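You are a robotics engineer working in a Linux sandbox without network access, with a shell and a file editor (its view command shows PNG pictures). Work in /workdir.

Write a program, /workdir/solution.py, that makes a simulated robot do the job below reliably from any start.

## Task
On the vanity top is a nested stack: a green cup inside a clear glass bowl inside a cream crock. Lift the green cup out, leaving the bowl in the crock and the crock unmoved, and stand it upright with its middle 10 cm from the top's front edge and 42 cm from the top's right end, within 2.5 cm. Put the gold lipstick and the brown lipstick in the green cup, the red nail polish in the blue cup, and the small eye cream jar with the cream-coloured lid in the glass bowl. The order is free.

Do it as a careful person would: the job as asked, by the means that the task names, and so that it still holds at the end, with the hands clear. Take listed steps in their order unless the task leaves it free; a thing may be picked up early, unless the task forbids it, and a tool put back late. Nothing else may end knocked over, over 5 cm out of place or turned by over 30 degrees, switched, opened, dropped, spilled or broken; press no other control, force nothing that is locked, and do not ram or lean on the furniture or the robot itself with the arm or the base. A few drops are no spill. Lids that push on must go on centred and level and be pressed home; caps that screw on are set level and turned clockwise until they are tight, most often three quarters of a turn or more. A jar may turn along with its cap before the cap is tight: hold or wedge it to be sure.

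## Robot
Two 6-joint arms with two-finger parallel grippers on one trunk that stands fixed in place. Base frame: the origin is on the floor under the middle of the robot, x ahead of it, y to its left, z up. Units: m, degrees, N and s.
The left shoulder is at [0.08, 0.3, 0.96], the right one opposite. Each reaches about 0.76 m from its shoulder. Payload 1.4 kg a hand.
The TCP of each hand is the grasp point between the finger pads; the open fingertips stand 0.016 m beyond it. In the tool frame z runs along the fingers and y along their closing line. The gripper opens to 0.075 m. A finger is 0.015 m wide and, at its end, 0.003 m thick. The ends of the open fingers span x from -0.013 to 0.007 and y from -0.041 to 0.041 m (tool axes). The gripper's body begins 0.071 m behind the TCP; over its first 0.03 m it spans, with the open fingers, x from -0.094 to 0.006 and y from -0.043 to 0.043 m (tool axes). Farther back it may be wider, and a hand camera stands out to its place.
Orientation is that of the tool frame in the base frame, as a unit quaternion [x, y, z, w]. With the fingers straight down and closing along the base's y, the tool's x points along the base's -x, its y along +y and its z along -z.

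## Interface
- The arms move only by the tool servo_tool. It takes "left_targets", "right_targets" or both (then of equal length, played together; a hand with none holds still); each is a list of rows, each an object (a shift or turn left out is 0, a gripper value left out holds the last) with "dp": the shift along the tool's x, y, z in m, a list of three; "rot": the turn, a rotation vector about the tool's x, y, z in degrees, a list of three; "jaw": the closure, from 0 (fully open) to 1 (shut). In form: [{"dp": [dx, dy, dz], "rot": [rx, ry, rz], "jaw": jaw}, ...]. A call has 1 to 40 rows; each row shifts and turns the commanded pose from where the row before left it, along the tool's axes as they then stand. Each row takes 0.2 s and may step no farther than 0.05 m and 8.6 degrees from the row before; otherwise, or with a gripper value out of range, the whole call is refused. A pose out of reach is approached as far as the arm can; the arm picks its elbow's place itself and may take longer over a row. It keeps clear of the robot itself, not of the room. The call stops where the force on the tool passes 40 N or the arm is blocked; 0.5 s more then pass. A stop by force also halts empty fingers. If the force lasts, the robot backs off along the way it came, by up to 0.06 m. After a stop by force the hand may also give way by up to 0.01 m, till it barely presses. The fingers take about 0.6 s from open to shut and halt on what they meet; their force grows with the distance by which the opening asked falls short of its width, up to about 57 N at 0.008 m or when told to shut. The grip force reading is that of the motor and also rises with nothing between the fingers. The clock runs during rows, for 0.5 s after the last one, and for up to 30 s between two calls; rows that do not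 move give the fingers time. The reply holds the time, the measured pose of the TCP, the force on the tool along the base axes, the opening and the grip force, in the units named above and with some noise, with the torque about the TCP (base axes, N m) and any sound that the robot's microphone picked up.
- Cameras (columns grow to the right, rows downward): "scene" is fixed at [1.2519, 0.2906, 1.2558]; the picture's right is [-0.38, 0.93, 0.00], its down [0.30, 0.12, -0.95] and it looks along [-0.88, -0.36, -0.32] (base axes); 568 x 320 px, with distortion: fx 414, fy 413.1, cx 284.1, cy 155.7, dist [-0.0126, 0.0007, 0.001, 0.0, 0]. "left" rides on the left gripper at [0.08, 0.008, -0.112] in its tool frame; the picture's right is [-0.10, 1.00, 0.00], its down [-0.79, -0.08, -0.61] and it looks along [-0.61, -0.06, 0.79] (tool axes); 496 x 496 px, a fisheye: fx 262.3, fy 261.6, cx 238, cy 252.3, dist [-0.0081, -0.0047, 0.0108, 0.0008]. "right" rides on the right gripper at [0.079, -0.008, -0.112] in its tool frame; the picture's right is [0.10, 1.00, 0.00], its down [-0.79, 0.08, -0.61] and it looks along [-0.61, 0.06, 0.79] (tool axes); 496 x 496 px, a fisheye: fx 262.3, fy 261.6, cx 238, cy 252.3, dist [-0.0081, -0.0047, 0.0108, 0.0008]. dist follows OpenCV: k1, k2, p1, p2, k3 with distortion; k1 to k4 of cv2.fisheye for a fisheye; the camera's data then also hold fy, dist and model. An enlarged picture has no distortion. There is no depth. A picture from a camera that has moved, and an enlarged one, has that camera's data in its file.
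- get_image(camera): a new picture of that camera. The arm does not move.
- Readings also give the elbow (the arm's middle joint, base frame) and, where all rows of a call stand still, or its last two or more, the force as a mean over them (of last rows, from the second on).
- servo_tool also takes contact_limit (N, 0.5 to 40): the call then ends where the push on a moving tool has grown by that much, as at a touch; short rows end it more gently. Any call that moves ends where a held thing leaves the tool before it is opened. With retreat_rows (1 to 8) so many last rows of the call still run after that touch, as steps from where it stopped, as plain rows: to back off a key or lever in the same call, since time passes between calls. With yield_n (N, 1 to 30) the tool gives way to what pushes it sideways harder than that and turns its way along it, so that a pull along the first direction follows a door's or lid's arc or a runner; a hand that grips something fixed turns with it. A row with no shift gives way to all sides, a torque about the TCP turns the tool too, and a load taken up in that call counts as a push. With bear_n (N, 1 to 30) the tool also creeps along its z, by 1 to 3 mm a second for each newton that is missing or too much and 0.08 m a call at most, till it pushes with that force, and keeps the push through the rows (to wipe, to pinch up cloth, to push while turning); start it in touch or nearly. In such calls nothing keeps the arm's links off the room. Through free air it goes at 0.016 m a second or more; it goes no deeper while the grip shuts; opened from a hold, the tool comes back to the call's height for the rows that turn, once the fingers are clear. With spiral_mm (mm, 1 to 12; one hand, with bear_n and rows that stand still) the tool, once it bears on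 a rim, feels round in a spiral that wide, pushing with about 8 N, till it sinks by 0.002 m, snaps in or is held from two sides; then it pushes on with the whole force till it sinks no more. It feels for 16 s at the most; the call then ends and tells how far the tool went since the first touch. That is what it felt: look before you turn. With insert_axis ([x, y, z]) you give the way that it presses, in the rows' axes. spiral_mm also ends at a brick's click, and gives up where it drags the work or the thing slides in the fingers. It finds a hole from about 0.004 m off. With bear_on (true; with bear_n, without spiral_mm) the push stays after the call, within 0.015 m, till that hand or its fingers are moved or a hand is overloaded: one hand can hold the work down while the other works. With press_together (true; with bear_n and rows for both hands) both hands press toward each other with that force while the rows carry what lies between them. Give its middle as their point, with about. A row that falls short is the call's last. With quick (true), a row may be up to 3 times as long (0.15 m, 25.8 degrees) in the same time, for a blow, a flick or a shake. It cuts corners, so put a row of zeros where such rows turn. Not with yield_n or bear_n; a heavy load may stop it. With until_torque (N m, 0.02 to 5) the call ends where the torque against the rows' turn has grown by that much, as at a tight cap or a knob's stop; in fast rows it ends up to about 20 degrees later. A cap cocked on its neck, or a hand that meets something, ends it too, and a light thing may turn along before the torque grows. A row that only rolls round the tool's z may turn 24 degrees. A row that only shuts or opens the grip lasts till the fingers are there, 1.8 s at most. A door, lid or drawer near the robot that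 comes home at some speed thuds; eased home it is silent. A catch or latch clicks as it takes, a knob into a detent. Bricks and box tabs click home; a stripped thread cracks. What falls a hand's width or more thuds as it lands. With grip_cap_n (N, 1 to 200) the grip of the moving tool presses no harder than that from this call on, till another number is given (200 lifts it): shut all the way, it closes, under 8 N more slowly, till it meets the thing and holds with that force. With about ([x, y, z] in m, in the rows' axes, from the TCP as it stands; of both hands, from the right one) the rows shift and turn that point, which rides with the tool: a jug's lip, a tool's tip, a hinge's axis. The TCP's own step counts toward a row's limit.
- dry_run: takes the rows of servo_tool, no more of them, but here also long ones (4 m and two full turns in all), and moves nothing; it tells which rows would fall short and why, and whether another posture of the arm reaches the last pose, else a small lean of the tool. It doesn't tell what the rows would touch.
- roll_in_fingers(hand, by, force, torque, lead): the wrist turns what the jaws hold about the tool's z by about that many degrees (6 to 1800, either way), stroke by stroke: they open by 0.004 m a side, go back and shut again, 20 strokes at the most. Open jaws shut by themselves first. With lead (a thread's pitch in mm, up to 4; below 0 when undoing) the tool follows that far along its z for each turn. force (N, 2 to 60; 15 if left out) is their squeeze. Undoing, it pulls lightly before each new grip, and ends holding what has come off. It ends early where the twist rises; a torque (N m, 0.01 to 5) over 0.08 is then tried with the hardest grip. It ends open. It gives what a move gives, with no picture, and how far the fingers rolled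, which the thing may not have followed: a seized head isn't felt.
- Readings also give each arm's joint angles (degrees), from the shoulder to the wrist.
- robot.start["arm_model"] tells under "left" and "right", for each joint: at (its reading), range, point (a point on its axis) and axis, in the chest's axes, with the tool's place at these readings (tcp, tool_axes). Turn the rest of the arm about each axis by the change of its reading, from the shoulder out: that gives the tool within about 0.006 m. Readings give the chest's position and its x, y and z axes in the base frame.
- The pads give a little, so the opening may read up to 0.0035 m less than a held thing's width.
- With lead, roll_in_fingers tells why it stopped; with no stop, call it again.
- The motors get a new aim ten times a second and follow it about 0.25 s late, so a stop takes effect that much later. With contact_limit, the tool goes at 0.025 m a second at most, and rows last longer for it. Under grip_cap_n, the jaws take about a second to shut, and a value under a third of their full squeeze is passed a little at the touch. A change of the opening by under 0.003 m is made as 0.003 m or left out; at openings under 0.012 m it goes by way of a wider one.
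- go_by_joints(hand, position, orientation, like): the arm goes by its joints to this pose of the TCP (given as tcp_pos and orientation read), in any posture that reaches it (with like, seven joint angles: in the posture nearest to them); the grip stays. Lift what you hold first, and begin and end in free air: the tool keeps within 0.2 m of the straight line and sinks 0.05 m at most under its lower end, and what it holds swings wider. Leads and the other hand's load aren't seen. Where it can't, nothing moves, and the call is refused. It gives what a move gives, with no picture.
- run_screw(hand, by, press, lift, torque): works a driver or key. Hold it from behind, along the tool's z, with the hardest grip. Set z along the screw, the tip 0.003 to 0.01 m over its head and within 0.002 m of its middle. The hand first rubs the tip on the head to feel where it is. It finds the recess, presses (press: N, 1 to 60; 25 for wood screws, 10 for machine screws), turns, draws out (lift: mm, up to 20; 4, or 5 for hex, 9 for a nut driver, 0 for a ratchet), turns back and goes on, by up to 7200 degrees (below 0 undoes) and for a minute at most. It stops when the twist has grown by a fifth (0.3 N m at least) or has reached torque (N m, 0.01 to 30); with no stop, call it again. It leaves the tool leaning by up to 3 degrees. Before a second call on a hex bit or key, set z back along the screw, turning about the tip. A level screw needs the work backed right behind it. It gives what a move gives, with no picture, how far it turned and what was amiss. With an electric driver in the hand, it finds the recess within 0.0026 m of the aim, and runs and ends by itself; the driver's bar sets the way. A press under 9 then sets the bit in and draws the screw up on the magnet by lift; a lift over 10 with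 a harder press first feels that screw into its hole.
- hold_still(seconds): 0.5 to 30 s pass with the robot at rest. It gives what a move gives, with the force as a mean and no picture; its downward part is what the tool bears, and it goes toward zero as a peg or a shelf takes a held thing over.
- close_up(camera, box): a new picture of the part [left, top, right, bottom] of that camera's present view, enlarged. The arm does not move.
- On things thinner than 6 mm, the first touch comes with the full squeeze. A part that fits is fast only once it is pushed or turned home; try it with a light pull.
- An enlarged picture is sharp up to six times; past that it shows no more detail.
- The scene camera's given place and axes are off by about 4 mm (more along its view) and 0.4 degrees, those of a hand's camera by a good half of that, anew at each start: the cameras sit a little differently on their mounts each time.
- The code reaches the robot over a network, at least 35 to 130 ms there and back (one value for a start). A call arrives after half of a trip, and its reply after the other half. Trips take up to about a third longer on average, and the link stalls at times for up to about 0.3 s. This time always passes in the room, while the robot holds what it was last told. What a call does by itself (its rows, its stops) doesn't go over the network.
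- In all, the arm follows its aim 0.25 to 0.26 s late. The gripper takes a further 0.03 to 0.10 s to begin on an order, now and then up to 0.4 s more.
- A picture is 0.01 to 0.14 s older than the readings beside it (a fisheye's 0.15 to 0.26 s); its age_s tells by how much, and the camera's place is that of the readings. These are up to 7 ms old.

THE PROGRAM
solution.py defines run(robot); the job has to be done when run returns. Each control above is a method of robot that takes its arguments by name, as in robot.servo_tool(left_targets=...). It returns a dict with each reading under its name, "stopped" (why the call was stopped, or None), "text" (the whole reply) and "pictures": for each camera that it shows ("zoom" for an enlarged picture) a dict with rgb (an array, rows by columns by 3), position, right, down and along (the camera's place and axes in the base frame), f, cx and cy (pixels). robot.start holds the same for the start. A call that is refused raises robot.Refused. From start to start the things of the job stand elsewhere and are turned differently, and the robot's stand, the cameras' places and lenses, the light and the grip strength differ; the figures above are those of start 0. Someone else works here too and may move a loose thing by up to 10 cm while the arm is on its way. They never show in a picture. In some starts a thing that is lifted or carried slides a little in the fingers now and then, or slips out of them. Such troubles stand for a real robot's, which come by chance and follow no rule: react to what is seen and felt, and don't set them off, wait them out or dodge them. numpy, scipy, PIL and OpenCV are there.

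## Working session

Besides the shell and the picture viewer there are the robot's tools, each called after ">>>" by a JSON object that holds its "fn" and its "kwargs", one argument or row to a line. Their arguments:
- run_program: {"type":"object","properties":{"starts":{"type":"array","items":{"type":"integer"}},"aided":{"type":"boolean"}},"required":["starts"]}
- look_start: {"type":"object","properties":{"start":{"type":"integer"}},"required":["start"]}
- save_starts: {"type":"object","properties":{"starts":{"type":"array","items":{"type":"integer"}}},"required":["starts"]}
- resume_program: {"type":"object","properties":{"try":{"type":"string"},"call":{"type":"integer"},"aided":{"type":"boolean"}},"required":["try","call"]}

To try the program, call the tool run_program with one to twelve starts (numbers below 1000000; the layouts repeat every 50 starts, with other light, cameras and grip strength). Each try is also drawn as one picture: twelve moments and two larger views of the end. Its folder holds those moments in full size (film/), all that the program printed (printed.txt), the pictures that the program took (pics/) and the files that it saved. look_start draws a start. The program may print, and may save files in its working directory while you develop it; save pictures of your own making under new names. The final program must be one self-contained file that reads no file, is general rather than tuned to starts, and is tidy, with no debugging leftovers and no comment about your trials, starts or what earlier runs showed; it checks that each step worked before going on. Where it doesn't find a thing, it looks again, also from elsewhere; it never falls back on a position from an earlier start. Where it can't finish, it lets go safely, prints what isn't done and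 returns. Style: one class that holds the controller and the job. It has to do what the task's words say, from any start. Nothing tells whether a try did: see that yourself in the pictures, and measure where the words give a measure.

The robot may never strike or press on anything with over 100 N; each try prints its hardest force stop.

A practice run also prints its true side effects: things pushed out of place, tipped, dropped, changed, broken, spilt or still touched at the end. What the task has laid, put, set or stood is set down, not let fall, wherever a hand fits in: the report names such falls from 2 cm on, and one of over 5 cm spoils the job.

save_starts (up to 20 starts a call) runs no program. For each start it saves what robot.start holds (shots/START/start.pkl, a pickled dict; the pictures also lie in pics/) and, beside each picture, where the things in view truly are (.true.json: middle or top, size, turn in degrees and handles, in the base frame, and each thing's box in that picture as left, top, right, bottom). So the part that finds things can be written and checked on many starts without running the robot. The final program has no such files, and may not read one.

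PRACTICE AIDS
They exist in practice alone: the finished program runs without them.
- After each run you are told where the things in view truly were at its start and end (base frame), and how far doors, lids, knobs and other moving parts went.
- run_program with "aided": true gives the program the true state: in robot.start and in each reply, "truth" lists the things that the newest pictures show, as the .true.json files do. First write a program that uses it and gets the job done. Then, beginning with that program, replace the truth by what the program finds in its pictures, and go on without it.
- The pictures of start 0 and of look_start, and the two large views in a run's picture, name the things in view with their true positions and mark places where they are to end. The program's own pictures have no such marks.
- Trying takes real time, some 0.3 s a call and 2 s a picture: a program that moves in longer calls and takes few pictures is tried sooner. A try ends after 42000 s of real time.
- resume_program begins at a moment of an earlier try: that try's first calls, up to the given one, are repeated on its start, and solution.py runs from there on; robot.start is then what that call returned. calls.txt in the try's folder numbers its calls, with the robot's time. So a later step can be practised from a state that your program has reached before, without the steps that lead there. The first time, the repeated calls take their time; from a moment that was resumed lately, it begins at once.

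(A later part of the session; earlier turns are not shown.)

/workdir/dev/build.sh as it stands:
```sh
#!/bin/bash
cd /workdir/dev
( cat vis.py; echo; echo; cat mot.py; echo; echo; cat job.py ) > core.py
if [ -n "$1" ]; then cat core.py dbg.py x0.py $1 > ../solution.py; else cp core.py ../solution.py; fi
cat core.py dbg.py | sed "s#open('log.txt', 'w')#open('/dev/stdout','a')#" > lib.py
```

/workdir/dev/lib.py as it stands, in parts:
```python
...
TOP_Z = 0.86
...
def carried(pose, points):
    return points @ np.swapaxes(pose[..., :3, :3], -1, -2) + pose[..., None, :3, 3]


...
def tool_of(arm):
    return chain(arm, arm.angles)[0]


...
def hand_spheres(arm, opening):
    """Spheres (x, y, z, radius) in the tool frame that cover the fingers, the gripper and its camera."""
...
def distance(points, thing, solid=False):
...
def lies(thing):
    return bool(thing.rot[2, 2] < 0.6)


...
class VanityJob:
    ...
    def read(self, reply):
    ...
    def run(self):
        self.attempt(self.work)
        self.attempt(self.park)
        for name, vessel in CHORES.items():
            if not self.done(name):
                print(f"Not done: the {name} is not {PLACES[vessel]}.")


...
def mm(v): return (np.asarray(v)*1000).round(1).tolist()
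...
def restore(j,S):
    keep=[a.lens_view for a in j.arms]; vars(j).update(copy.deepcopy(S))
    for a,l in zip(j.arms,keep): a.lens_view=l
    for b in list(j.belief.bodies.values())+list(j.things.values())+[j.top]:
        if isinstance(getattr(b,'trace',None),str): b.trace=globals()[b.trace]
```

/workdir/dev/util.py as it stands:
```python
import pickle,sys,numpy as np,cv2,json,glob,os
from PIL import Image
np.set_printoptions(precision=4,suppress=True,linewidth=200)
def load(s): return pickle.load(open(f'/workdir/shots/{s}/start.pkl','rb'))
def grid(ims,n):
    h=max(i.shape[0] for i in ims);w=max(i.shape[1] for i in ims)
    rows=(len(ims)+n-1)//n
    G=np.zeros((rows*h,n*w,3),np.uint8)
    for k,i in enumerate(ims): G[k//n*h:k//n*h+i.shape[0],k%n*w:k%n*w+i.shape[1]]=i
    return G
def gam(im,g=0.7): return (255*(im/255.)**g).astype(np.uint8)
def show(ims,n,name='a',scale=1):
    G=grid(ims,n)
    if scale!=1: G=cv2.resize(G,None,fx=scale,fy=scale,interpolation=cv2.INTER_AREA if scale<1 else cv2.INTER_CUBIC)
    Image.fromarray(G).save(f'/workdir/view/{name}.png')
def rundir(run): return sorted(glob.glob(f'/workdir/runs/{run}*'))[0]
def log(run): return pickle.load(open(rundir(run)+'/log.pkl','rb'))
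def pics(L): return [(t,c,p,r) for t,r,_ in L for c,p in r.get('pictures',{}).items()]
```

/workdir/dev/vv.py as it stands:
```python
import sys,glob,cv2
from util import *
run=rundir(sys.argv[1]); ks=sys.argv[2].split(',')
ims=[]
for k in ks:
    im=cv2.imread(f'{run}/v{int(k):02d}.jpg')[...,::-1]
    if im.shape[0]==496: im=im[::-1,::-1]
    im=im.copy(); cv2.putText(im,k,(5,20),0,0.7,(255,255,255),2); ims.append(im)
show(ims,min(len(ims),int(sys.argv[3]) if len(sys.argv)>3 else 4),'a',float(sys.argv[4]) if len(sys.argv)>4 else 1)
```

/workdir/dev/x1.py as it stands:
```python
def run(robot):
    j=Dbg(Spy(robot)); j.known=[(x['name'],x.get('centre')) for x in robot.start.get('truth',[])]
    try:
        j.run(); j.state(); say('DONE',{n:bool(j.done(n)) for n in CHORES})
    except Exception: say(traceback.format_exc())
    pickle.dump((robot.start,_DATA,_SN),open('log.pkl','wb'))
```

View /workdir/view/a.png

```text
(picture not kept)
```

```bash
cd /workdir; grep -v "^ settle\|^  jaws" runs/022_start68/log.txt | cut -c1-200 | awk '/left the tool/&&!g{g=1} {a[NR]=$0} g&&!p{for(i=NR-12;i<NR;i++)print a[i];p=1} g' | grep -v "^  drive" | cut -c1-170| grep -v "^look" | head -70
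```

```text
   hold 0.8404189570947048 pad [1.6, 57.4] pitch 41.7 y -2.2 centre [450.9, -52.7, 901.6] w 0.0142
 way 9.8 [ 0.    -7.    12.     0.015  0.   ]
   !! 27 stopped in row 4 (right hand): the held thing left the tool; the commanded pose is now the measured one ['time: 65.3', 'stopped in row 4 (right hand): the held t
MISHAP put call 27 the right arm stopped: stopped in row 4 (right hand): the held thing left the tool; the commanded pose is now the measured one
 lens right [-1.3, 2.2, 2.9]
account 1 [('nail polish', [468.4, -42.8, 871.5], 91, None, [0.78, 0.88])] missing [] 0.7 s
MAP {'crock': [704.0, -31.4], 'green': [702.9, -30.3], 'blue ': [559.7, -131.3], 'nail ': [468.4, -42.8], 'gold ': [631.9, 128.4], 'brown': [509.0, 5.6], 'jar': [588.8, 5
PLAN none nail polish
PLAN nail polish right 15.3 [130.      0.014   0.      0.      0.   ] 21.4 [-45.    -90.      0.     -0.003   0.   ] 2.0 s
   hold None pad [2.2, 15.9] pitch 130.3 y -1.3 centre [486.8, -40.8, 892.2] w 0.0261
 way 21.1 [-45.    -90.      0.     -0.003   0.   ]
   hold None pad [2.2, 15.9] pitch 130.3 y -1.3 centre [470.4, -67.5, 901.5] w 0.0261
 way 21.1 [-45.    -90.      0.     -0.003   0.   ]
   hold None pad [2.2, 15.9] pitch 130.3 y -1.3 centre [470.1, -64.5, 889.6] w 0.0261
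MAP {'crock': [704.4, -30.9], 'green': [703.7, -30.5], 'blue ': [558.8, -130.4], 'nail ': [454.2, -58.5], 'gold ': [633.3, 129.6], 'brown': [509.3, 6.1], 'jar': [589.9, 5
PLAN green cup left 13.2 [66.     0.077  0.     0.    10.   ] 0.7 [ 0.     0.     0.    -0.003  0.   ] 0.9 s
   hold 0.9833333333333333 pad [3.6, 73.0] pitch 67.2 y 0.6 centre [708.5, -30.3, 1004.0] w 0.0684
 way 0.8 [ 0.     0.     0.    -0.003  0.   ]
   hold 0.9389457804242262 pad [4.5, 73.0] pitch 68.9 y 0.8 centre [730.3, 185.1, 955.7] w 0.0684
 way 0.9 [ 0.     0.     0.    -0.003  0.   ]
   hold 0.9160366911456765 pad [4.7, 72.9] pitch 69.3 y 1.0 centre [727.1, 185.5, 926.9] w 0.0684
MAP {'crock': [701.8, -27.9], 'green': [731.5, 185.4], 'blue ': [560.8, -128.5], 'nail ': [452.1, -57.6], 'gold ': [631.4, 129.2], 'brown': [509.1, 6.1], 'jar': [588.1, 5
PLAN gold lipstick left 2.6 [58.     0.061  0.     0.     0.   ] 9.0 [0.    7.    0.    0.015 5.   ] 3.2 s
   hold 0.9816105839148828 pad [1.4, 62.0] pitch 58.7 y -0.2 centre [634.0, 126.5, 917.0] w 0.0202
 way 9.0 [0.    7.    0.    0.015 5.   ]
   hold 0.9155713867771251 pad [1.8, 61.9] pitch 59.4 y -0.3 centre [715.1, 181.7, 1008.1] w 0.0202
 way 9.2 [0.    7.    0.    0.015 5.   ]
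   hold None pad [1.8, 61.9] pitch 59.4 y -0.3 centre [716.1, 184.4, 963.1] w 0.0202
  within gold lipstick [-7.7, 1.5, 27.0] [-10.1, -7.3, 68.9]
MAP {'crock': [701.5, -27.2], 'green': [731.2, 185.9], 'blue ': [561.7, -128.2], 'nail ': [452.4, -57.2], 'gold ': [719.3, 185.8], 'brown': [509.5, 6.4], 'jar': [588.2, 5
PLAN brown lipstick left 3.4 [62.     0.061  0.     0.     0.   ] 10.0 [ 0.     0.    12.     0.015  9.   ] 6.5 s
   hold 0.8497025982422567 pad [0.9, 75.6] pitch 49.8 y -0.6 centre [517.6, 1.1, 905.3] w 0.0202
 way 10.4 [ 0.    7.   12.    0.01 10.  ]
   hold 0.8195476827734897 pad [1.2, 74.6] pitch 51.3 y -0.7 centre [727.2, 189.4, 1007.9] w 0.0202
 way 7.9 [ 0.    7.   12.    0.01  9.  ]
   hold None pad [1.2, 74.6] pitch 51.3 y -0.7 centre [735.2, 185.0, 972.0] w 0.0202
  within brown lipstick [13.4, -2.9, 27.0] [-5.5, -9.2, 69.2]
MAP {'crock': [701.9, -27.4], 'green': [729.4, 185.4], 'blue ': [561.4, -128.4], 'nail ': [452.9, -56.5], 'gold ': [720.4, 186.7], 'brown': [741.6, 182.2], 'jar': [587.7,
PLAN jar right 2.9 [54.    0.03 -0.    0.    0.  ] 11.9 [-15.      7.     12.      0.015   0.   ] 1.7 s
   hold 0.9980035128554078 pad [3.4, 32.1] pitch 53.6 y 0.3 centre [580.7, 53.3, 897.1] w 0.0371
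 way 10.1 [-15.      7.     12.      0.015   0.   ]
   hold 0.9892267730544814 pad [3.1, 32.3] pitch 54.1 y 0.4 centre [694.4, -29.0, 970.4] w 0.0371
 way 9.4 [-15.      7.     12.      0.015   0.   ]
   hold 0.9745431603297345 pad [3.4, 32.1] pitch 53.5 y 0.2 centre [694.8, -27.3, 945.6] w 0.0371
  within jar [-0.3, 2.8, 20.0] [-7.1, -12.9, 68.4]
MAP {'crock': [700.3, -30.2], 'green': [726.9, 183.8], 'blue ': [558.6, -129.5], 'nail ': [450.5, -57.8], 'gold ': [718.1, 184.7], 'brown': [739.1, 180.5], 'jar': [698.6,
PLAN nail polish right 23.0 [50.     0.058 -2.    25.     0.   ] 15.6 [ 0.    -7.     0.     0.022  0.   ] 2.2 s
MISHAP pick call 178 something is in the way of the right hand
MAP {'crock': [701.3, -29.8], 'green': [727.1, 183.8], 'blue ': [559.9, -130.0], 'nail ': [520.3, -75.3], 'gold ': [719.2, 185.4], 'brown': [740.4, 180.9], 'jar': [701.1,
PLAN none nail polish
PLAN nail polish right 10.3 [120.      0.056   0.      0.      0.   ] 19.6 [-90.    -90.      0.     -0.003   0.   ] 2.0 s
   hold 0.9545454545454546 pad [5.3, 60.5] pitch 131.5 y -1.0 centre [468.1, -63.7, 892.3] w 0.014
 way 20.7 [ 45.    -90.      0.     -0.003   0.   ]
   hold 0.9583333333333334 pad [6.9, 59.8] pitch 132.6 y -1.0 centre [452.9, -57.2, 904.8] w 0.014
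 way 20.7 [ 45.    -90.      0.     -0.003   0.   ]
   hold 0.9955012414061181 pad [7.3, 59.4] pitch 132.7 y -1.0 centre [451.0, -55.9, 888.5] w 0.014
MAP {'crock': [699.9, -29.8], 'green': [726.7, 184.3], 'blue ': [559.6, -130.3], 'nail ': [450.4, -73.5], 'gold ': [718.5, 185.0], 'brown': [739.7, 180.6], 'jar': [700.2,
PLAN nail polish right 23.1 [ 50.      0.058   1.    -25.      0.   ] 15.6 [ 0.    -7.     0.     0.022  0.   ] 3.0 s
MISHAP pick call 216 something is in the way of the right hand
MAP {'crock': [699.9, -29.9], 'green': [726.7, 185.4], 'blue ': [560.9, -130.0], 'nail ': [464.8, -2.7], 'gold ': [718.3, 185.6], 'brown': [739.5, 181.2], 'jar': [699.2, 
PLAN nail polish left 14.2 [50.     0.058 -0.     0.     0.   ] 44.2 [ 0.     0.    12.     0.022  0.   ] 2.2 s
   hold None pad [11.1, 57.3] pitch 49.3 y 6.1 centre [445.3, -56.7, 875.3] w 0.0148
 way inf [-30.    -36.      0.     -0.003   0.   ]
MISHAP put call 235 no way down
   hold None pad [11.1, 57.3] pitch 49.3 y 6.1 centre [451.9, -21.2, 960.4] w 0.0148
 way inf [-30.    -36.      0.     -0.003   0.   ]
MISHAP put call 238 no way down
   hold None pad [11.1, 57.3] pitch 49.3 y 6.1 centre [452.5, -21.7, 961.4] w 0.0148
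 way inf [-30.    -36.      0.     -0.003   0.   ]
MISHAP put call 241 no way down
```

```bash
cd /workdir; grep -v "^ settle" runs/022_start68/log.txt | cut -c1-190 | awk '/^PLAN nail polish right 23.0/{f=1} /MISHAP pick call 178/{print;f=0} /^PLAN nail polish left 14.2/{f=1} /MISHAP put call 235/{f=0} f' | sed 's/ load.*F / F /' ; grep -v "^ settle\|^  drive\|^look\|^MAP" runs/022_start68/log.txt | cut -c1-150 | awk '/MISHAP put call 241/{f=1} f'
```

```text
PLAN nail polish right 23.0 [50.     0.058 -2.    25.     0.   ] 15.6 [ 0.    -7.     0.     0.022  0.   ] 2.2 s
  jaws 169 0.046 -> 0.0461 0.0
  drive 170 r err(tool) [-1.1, 0.4, -0.7] dq [34.2, 5.4, 42.1, 3.8, 60.1, 12.2] eq [0.09, -0.09, -0.01, 0.26, -0.34, 0.12] F [0.6, -0.6, 1.9]
look 39 call 171 right  ok crock:0.4/0.74 blue :0.6/0.66 nail :0.8/0.81 ('nail polish', [521.0, -76.3]) jump [-1.4, -0.8, 0.8]
  drive 172 r err(tool) [-0.4, -0.5, -1.3] dq [-2.1, 0.7, 8.5, -15.5, 4.1, -5.9] eq [0.12, -0.25, 0.17, -0.15, -0.19, -0.08] F [-0.3, -0.1, 1.4]
look 40 call 173 right  ok crock:0.5/0.76 blue :0.6/0.75 nail :0.8/0.90 ('nail polish', [522.0, -76.6]) jump [-1.1, 1.0, 0.6]
  drive 174 r err(tool) [-2.1, 0.3, -0.2] dq [-0.1, 0.9, 0.2, -1.2, 1.4, 0.3] eq [0.17, 0.06, 0.12, 0.03, -0.18, 0.19] F [-1.2, 0.4, 1.1]
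  drive 175 r err(tool) [-0.1, 0.6, -0.2] dq [0.0, 0.0, 0.0, -0.2, 0.6, 0.0] eq [0.02, -0.03, 0.0, 0.23, 0.0, 0.09] F [-0.2, -0.9, 0.7]
  drive 176 r err(tool) [-0.9, -2.7, -15.0] dq [-2.7, 2.0, 0.9, -5.8, -1.0, -3.9] eq [1.65, -1.17, -0.36, 2.72, 0.52, -0.05] F [-5.9, 4.6, 7.6]
  drive 177 r err(tool) [-0.9, -3.0, -15.0] dq [-1.6, 1.2, 0.4, -2.7, -0.5, 0.0] eq [1.66, -1.2, -0.26, 2.53, 0.53, -0.24] F [-5.6, 5.7, 7.8]
  drive 178 r err(tool) [-0.8, -2.9, -15.3] dq [-1.7, 1.2, 0.3, -2.5, -0.5, 0.2] eq [1.67, -1.38, 0.04, 2.13, 0.52, -0.24] F [-5.4, 3.1, 8.2]
MISHAP pick call 178 something is in the way of the right hand
PLAN nail polish left 14.2 [50.     0.058 -0.     0.     0.   ] 44.2 [ 0.     0.    12.     0.022  0.   ] 2.2 s
  drive 221 r err(tool) [1.5, 1.5, -0.5] dq [-43.2, -26.4, 24.4, -7.8, -0.6, -110.5] eq [0.11, -0.48, 0.52, -0.15, -0.2, 0.15] F [2.3, -0.3, 2.8]
  jaws 222 0.046 -> 0.0473 0.0
  drive 223 l err(tool) [1.3, -0.7, -1.9] dq [38.8, 56.0, -25.4, -5.3, -30.6, 108.4] eq [0.03, -0.1, -0.44, 0.33, 0.21, -0.16] F [-6.3, 1.9, 0.0]
look 51 call 224 left  ok crock:0.4/0.92 green:0.5/1.00 blue :0.7/0.64 nail :0.8/0.90 ('nail polish', [450.4, -77.3]) jump [2.3, 3.2, 0.3]
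  drive 225 l err(tool) [0.4, 1.2, -0.3] dq [2.2, 2.2, 2.9, -6.7, -2.3, 2.3] eq [0.09, -0.58, 0.83, -0.6, 0.23, 0.15] F [0.1, 0.1, 2.1]
look 52 call 226 left  ok crock:0.4/0.87 green:0.3/1.00 blue :0.6/0.64 nail :0.8/0.93 ('nail polish', [451.1, -78.2]) jump [0.6, 0.4, -0.1]
  drive 227 l err(tool) [0.9, 0.4, 0.0] dq [0.0, 0.0, 0.0, -0.4, 0.9, 0.0] eq [0.07, -0.02, -0.03, 0.04, -0.07, -0.09] F [-0.6, 0.2, 1.2]
  drive 228 l err(tool) [1.8, -1.9, -8.9] dq [1.4, 2.7, 1.4, -5.0, -2.2, 2.3] eq [-0.45, -1.12, -0.05, 0.71, 0.36, 0.01] F [-3.1, 2.9, 4.6]
  drive 229 l err(tool) [5.4, -2.7, -6.6] dq [0.4, 1.1, 0.1, -0.7, -0.4, -0.0] eq [0.0, -1.13, 0.07, -0.26, 0.26, 0.41] F [-1.6, 2.1, 3.5]
  drive 230 l err(tool) [6.0, -1.6, -6.2] dq [-0.0, 1.1, -0.1, 0.3, -0.3, -0.4] eq [0.1, -0.81, -0.64, 0.73, 0.26, -0.07] F [-5.5, 2.8, 2.2]
  drive 231 l err(tool) [6.2, -2.8, -7.1] dq [-0.1, 0.8, 0.6, -0.7, -0.3, 0.1] eq [-0.11, -0.83, -0.42, 0.24, -0.33, 0.3] F [3.2, -0.3, 5.4]
  jaws 232 0.0 -> 0.0148 21.3
  drive 233 l err(tool) [0.6, 1.6, 0.5] dq [0.0, -0.2, -1.0, 3.3, 0.3, -0.2] eq [0.18, 0.01, -0.24, 0.7, 0.27, -0.11] F [-0.7, 0.8, -0.9]
  drive 234 l err(tool) [-2.0, 2.9, 2.2] dq [-0.3, -1.0, -1.1, 1.7, -0.3, 0.0] eq [0.11, -0.12, 0.68, 0.02, 0.28, 0.13] F [-0.4, -0.2, -2.1]
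look 53 call 235 left  ok crock:0.3/0.89 green:0.3/1.00 blue :0.6/0.66  jump [-0.4, -0.2, -1.9]
   hold None pad [11.1, 57.3] pitch 49.3 y 6.1 centre [445.3, -56.7, 875.3] w 0.0148
 way inf [-30.    -36.      0.     -0.003   0.   ]
MISHAP put call 241 no way down
   hold 0.8168463957982512 pad [7.0, 55.7] pitch 53.3 y -1.2 centre [458.4, -22.1, 966.4] w 0.0148
 way 0.3 [ 0.     0.     0.    -0.003  0.   ]
   hold 0.906406433357286 pad [6.9, 55.3] pitch 54.1 y -1.6 centre [448.5, -38.9, 904.2] w 0.0148
 way 0.4 [ 0.     0.     0.    -0.003  0.   ]
   hold 0.9137931034482759 pad [6.3, 54.9] pitch 54.2 y -1.4 centre [452.8, -41.6, 892.1] w 0.0148
  jaws 255 0.0228 -> 0.0227 0.0
  jaws 258 0.075 -> 0.0745 0.0
PLAN nail polish right 1.0 [38.     0.058 -0.     0.     0.   ] 8.3 [ 0.   -7.   12.    0.01  0.  ] 3.3 s
  jaws 261 0.046 -> 0.0457 0.0
  jaws 268 0.0 -> 0.014 21.8
   hold None pad [2.1, 59.2] pitch 38.2 y -1.8 centre [457.2, -40.3, 900.9] w 0.014
 way 9.6 [ 0.   -7.   12.    0.01  0.  ]
   hold None pad [2.1, 59.2] pitch 38.2 y -1.8 centre [556.1, -129.0, 998.6] w 0.014
 way 9.6 [ 0.   -7.   12.    0.01  0.  ]
   hold None pad [2.1, 59.2] pitch 38.2 y -1.8 centre [561.4, -127.8, 945.3] w 0.014
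  jaws 280 0.022 -> 0.022 0.1
  jaws 283 0.075 -> 0.0751 0.0
  within nail polish [-2.3, 0.4, 4.0] [-28.8, -11.3, 62.8]
DONE {'nail polish': True, 'green cup': True, 'gold lipstick': True, 'brown lipstick': True, 'jar': True}
```

```bash
cd /workdir/dev; python vv.py 022_start68 39,40,41,51,52,53 3 1.0
```

```text
(no output)
```

View /workdir/view/a.png

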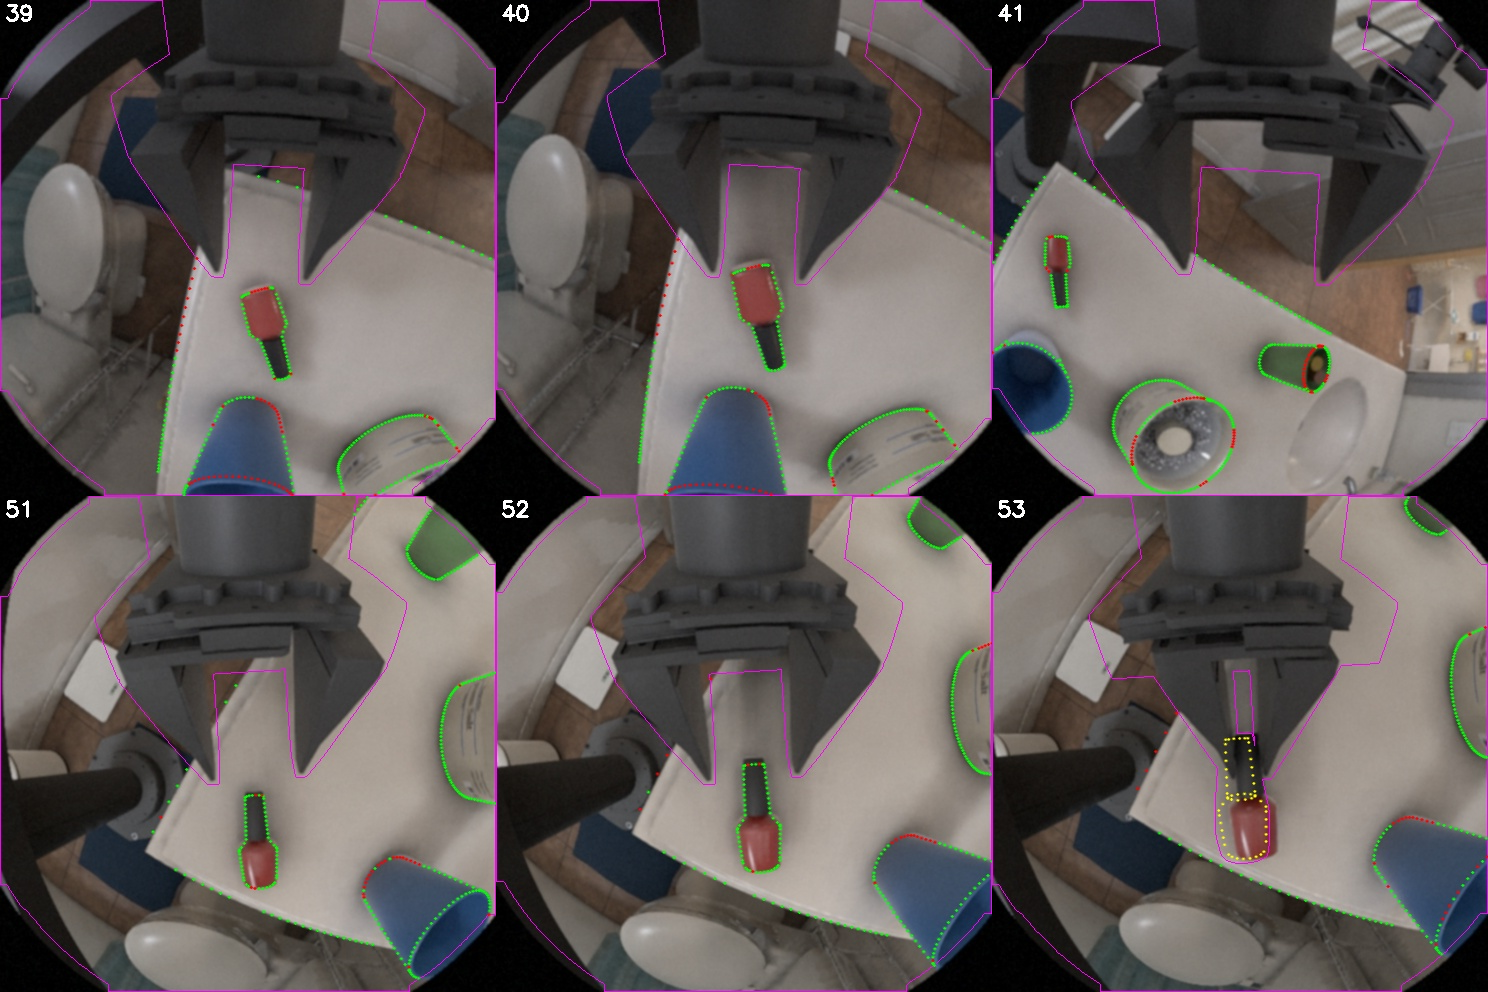

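```bash
cd /workdir/dev; ./build.sh x1.py; cat > q1.py <<'E'
from util import *
from lib import *
def at(run,call,arm):
    st,D,SN=log(run); j=VanityJob(Record(start=st)); S=[s for s in SN if s[2]>=call][0]; S0=[s for s in SN if s[2]<call][-1]
    for SS in (S,):
        restore(j,SS[3]); j.read(D[call-1][2]); a=j.arms[arm]; t=tool_of(a); o=a.opening
        print(run,call,'lean',np.degrees(np.arccos(-t[2,2])).round(1),'x.up',t[2,0].round(2),'y.up',t[2,1].round(2),'tcp z',mm(t[2,3]-TOP_Z),'o',o)
        P={'tip back':(-.0074,.0152),'tip spec':(-.013,.016),'tip face':(.006,.0152),'base':(-.075,-.06),'body':(-.094,-.071),'body62':(-.094,-.062)}
        print('  ',{k:[mm(carried(t,np.array([[x,s*y,z]]))[0,2]-TOP_Z) for s in(-1,1) for y in [o/2 if 'tip' in k else .043]] for k,(x,z) in P.items()})
        sp=hand_spheres(a,o); pts=carried(t,sp[:,:3])
        print('  ',{n:mm((distance(pts,th)-sp[:,3]).min()) for n,th in j.things.items()}, 'floor',mm((pts[:,2]-sp[:,3]).min()-TOP_Z))
        for n,th in j.things.items():
            if lies(th): print('  ',n,mm(th.pos),th.rot[:,2].round(3),th.inverted)
at('022_start68',178,1); at('022_start68',216,1); at('022_start68',231,0); at('022_start60',172,0)
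E
python q1.py
```

```text
022_start68 178 lean 48.2 x.up 0.74 y.up -0.05 tcp z 21.1 o 0.0461
   {'tip back': [6.5, 4.4], 'tip spec': [1.8, -0.3], 'tip face': [16.5, 14.4], 'base': [7.3, 3.4], 'body': [0.5, -3.3], 'body62': [-5.5, -9.3]}
   {'crock': 163.1, 'green cup': 304.7, 'blue cup': 88.5, 'nail polish': 7.0, 'gold lipstick': 311.4, 'brown lipstick': 329.8, 'jar': 205.6} floor -5.1
   nail polish [522.0, -76.6, 870.9] [-0.969  0.225 -0.101] True
022_start68 216 lean 45.8 x.up 0.71 y.up 0.06 tcp z 25.9 o 0.0454
   {'tip back': [8.7, 11.4], 'tip spec': [4.1, 6.8], 'tip face': [18.2, 20.9], 'base': [11.6, 16.7], 'body': [5.7, 10.8], 'body62': [-0.6, 4.5]}
   {'crock': 146.2, 'green cup': 314.1, 'blue cup': 15.8, 'nail polish': 7.2, 'gold lipstick': 324.9, 'brown lipstick': 338.2, 'jar': 187.0} floor 3.8
   nail polish [464.3, 0.1, 868.9] [-0.197 -0.978 -0.076] True
022_start68 231 lean 39.8 x.up 0.64 y.up -0.01 tcp z 21.8 o 0.0472
   {'tip back': [5.7, 5.0], 'tip spec': [1.5, 0.8], 'tip face': [14.3, 13.6], 'base': [20.5, 19.2], 'body': [16.8, 15.5], 'body62': [9.8, 8.6]}
   {'crock': 122.1, 'green cup': 171.8, 'blue cup': 88.6, 'nail polish': 13.6, 'gold lipstick': 178.6, 'brown lipstick': 202.7, 'jar': 164.9} floor 5.0
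   nail polish [451.1, -78.2, 864.2] [0.192 0.981 0.013] False
022_start60 172 lean 21.7 x.up -0.36 y.up -0.1 tcp z 22.2 o 0.0476
   {'tip back': [13.1, 8.4], 'tip spec': [14.3, 9.7], 'tip face': [8.3, 3.7], 'base': [108.9, 100.5], 'body': [125.9, 117.5], 'body62': [117.5, 109.1]}
   {'crock': 107.7, 'green cup': 224.3, 'blue cup': 44.0, 'nail polish': 84.2, 'gold lipstick': 258.9, 'brown lipstick': 12.2, 'jar': 155.0} floor 3.4
   brown lipstick [428.6, -43.4, 860.0] [0.981 0.111 0.16 ] False
```

```bash
cd /workdir/dev; cat > q2.py <<'E'
from util import *
from lib import *
def at(run,calls,arm):
    st,D,SN=log(run)
    for c in calls:
        k,kw,r=D[c-1]; n=len(kw.get(arm+'_targets',[]))
        print(run[-2:],c,k,n,r.get('time'),r.get(arm+'_tcp_pos'),r.get(arm+'_width'),r.get(arm+'_grasp_force'),(r.get('stopped') or '')[:20],[l for l in r['text'].split('\n') if 'heard' in l])
at('022_start73',range(44,48),'left'); at('022_start68',range(23,29),'right'); at('022_start60',range(104,110),'left'); at('022_start60',range(173,177),'left')
E
python q2.py; grep -h "hold" ../runs/022_start*/log.txt | cut -c1-70 | awk '{print $4,$5}' | tr '\n' ' '
```

```text
73 44 servo_tool 7 119.5 [0.6815, -0.0569, 0.9377] 0.0688 21.5  []
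73 45 servo_tool 9 121.9 [0.6759, -0.0565, 0.9537] 0.0685 27.2  []
73 46 servo_tool 12 125.4 [0.6848, -0.0575, 1.0463] 0.041 0.0 stopped in row 12 (l []
73 47 servo_tool 6 127.4 [0.6851, -0.0576, 1.0466] 0.0 0.1  []
68 23 servo_tool 7 59.7 [0.4569, -0.0456, 0.9272] 0.0142 21.8  []
68 24 servo_tool 5 61.2 [0.4541, -0.0488, 0.9339] 0.0142 21.0  []
68 25 servo_tool 5 62.8 [0.4568, -0.0481, 0.951] 0.0142 21.9  []
68 26 get_image 0 None None None None  []
68 27 servo_tool 16 65.3 [0.4609, -0.0463, 1.03] 0.0 9.3 stopped in row 4 (ri []
68 28 servo_tool 6 67.1 [0.4609, -0.0463, 1.03] 0.0 8.9  []
60 104 servo_tool 7 252.8 [0.5183, 0.0093, 0.9175] 0.02 20.7  []
60 105 servo_tool 5 254.4 [0.5163, 0.0121, 0.9246] 0.02 20.9  []
60 106 servo_tool 5 256.6 [0.5172, 0.0118, 0.9416] 0.0198 21.7  []
60 107 get_image 0 None None None None  []
60 108 servo_tool 22 259.8 [0.5208, 0.0085, 1.0371] 0.0 28.0 stopped in row 4 (le []
60 109 servo_tool 6 261.6 [0.5211, 0.009, 1.037] 0.0 28.3  []
60 173 servo_tool 7 412.3 [0.4853, -0.0267, 0.8788] 0.0203 20.6  []
60 174 servo_tool 8 414.5 [0.4853, -0.0288, 0.885] 0.0203 21.3  []
60 175 servo_tool 7 417.2 [0.486, -0.029, 0.8995] 0.0 43.2 stopped in row 7 (le []
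60 176 servo_tool 19 421.6 [0.465, -0.0278, 0.9947] 0.0 43.3  []
[1.3, 56.4] [1.3, 56.4] [1.3, 56.4] [2.1, 75.9] [2.4, 75.9] [2.3, 75.9] [2.4, 59.9] [2.3, 59.9] [2.1, 59.8] [3.1, 77.0] [3.0, 21.9] [3.0, 19.4] [3.3, 19.0] [2.3, 29.0] [2.6, 29.3] [2.6, 29.3] [1.8, 66.7] [1.3, 70.3] [1.3, 70.3] [1.6, 57.4] [2.2, 15.9] [2.2, 15.9] [2.2, 15.9] [3.6, 73.0] [4.5, 73.0] [4.7, 72.9] [1.4, 62.0] [1.8, 61.9] [1.8, 61.9] [0.9, 75.6] [1.2, 74.6] [1.2, 74.6] [3.4, 32.1] [3.1, 32.3] [3.4, 32.1] [5.3, 60.5] [6.9, 59.8] [7.3, 59.4] [11.1, 57.3] [11.1, 57.3] [11.1, 57.3] [7.0, 55.7] [6.9, 55.3] [6.3, 54.9] [2.1, 59.2] [2.1, 59.2] [2.1, 59.2] [0.9, 54.8] [0.9, 54.8] [0.9, 54.8] [2.3, 57.0] [2.3, 57.0] [2.3, 57.0] [1.1, 78.9] [1.2, 79.0] [1.4, 79.0] [1.8, 65.2] [1.6, 65.3] [1.5, 65.3] [1.7, 64.8] [1.5, 64.9] [1.5, 64.9] [0.4, 29.1] [0.2, 29.0] [0.6, 28.7] [1.8, 58.9] [1.4, 67.2] [1.4, 67.2] [0.5, 77.3] [0.7, 77.4] [0.8, 77.4] [1.6, 63.4] [1.5, 63.4] [1.5, 63.4] [2.3, 59.3] [2.1, 59.4] [2.1, 59.4] [4.3, 32.0] [4.5, 32.9] [4.8, 32.6] [3.1, 56.2] [3.1, 56.2] [3.1, 56.2] [0.5, 79.2] [1.7, 79.4] [2.7, 79.3] [2.6, 65.8] [2.9, 66.0] [2.9, 66.1] [2.6, 60.4] [2.6, 60.4] [2.6, 60.4] [0.5, 29.1] [0.9, 29.0] [1.3, 28.8] [3.2, 57.8] [3.2, 57.8] [3.2, 57.8] [1.9, 78.6] [1.8, 78.6] [1.8, 78.5] [2.5, 61.0] [2.6, 61.0] [2.6, 61.0] [2.6, 59.1] [2.5, 59.0] [2.5, 59.0] [2.2, 31.6] [3.1, 31.4] [4.2, 32.4] [3.1, 58.0] [3.1, 58.0] [3.1, 58.0] [1.2, 78.3] [1.3, 78.4] [1.5, 78.3] [1.5, 64.6] [1.2, 64.9] [1.2, 64.9] [2.1, 60.2] [2.5, 60.3] [1.7, 60.3] [0.6, 29.1] [0.9, 29.0] [0.6, 29.2] 
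```

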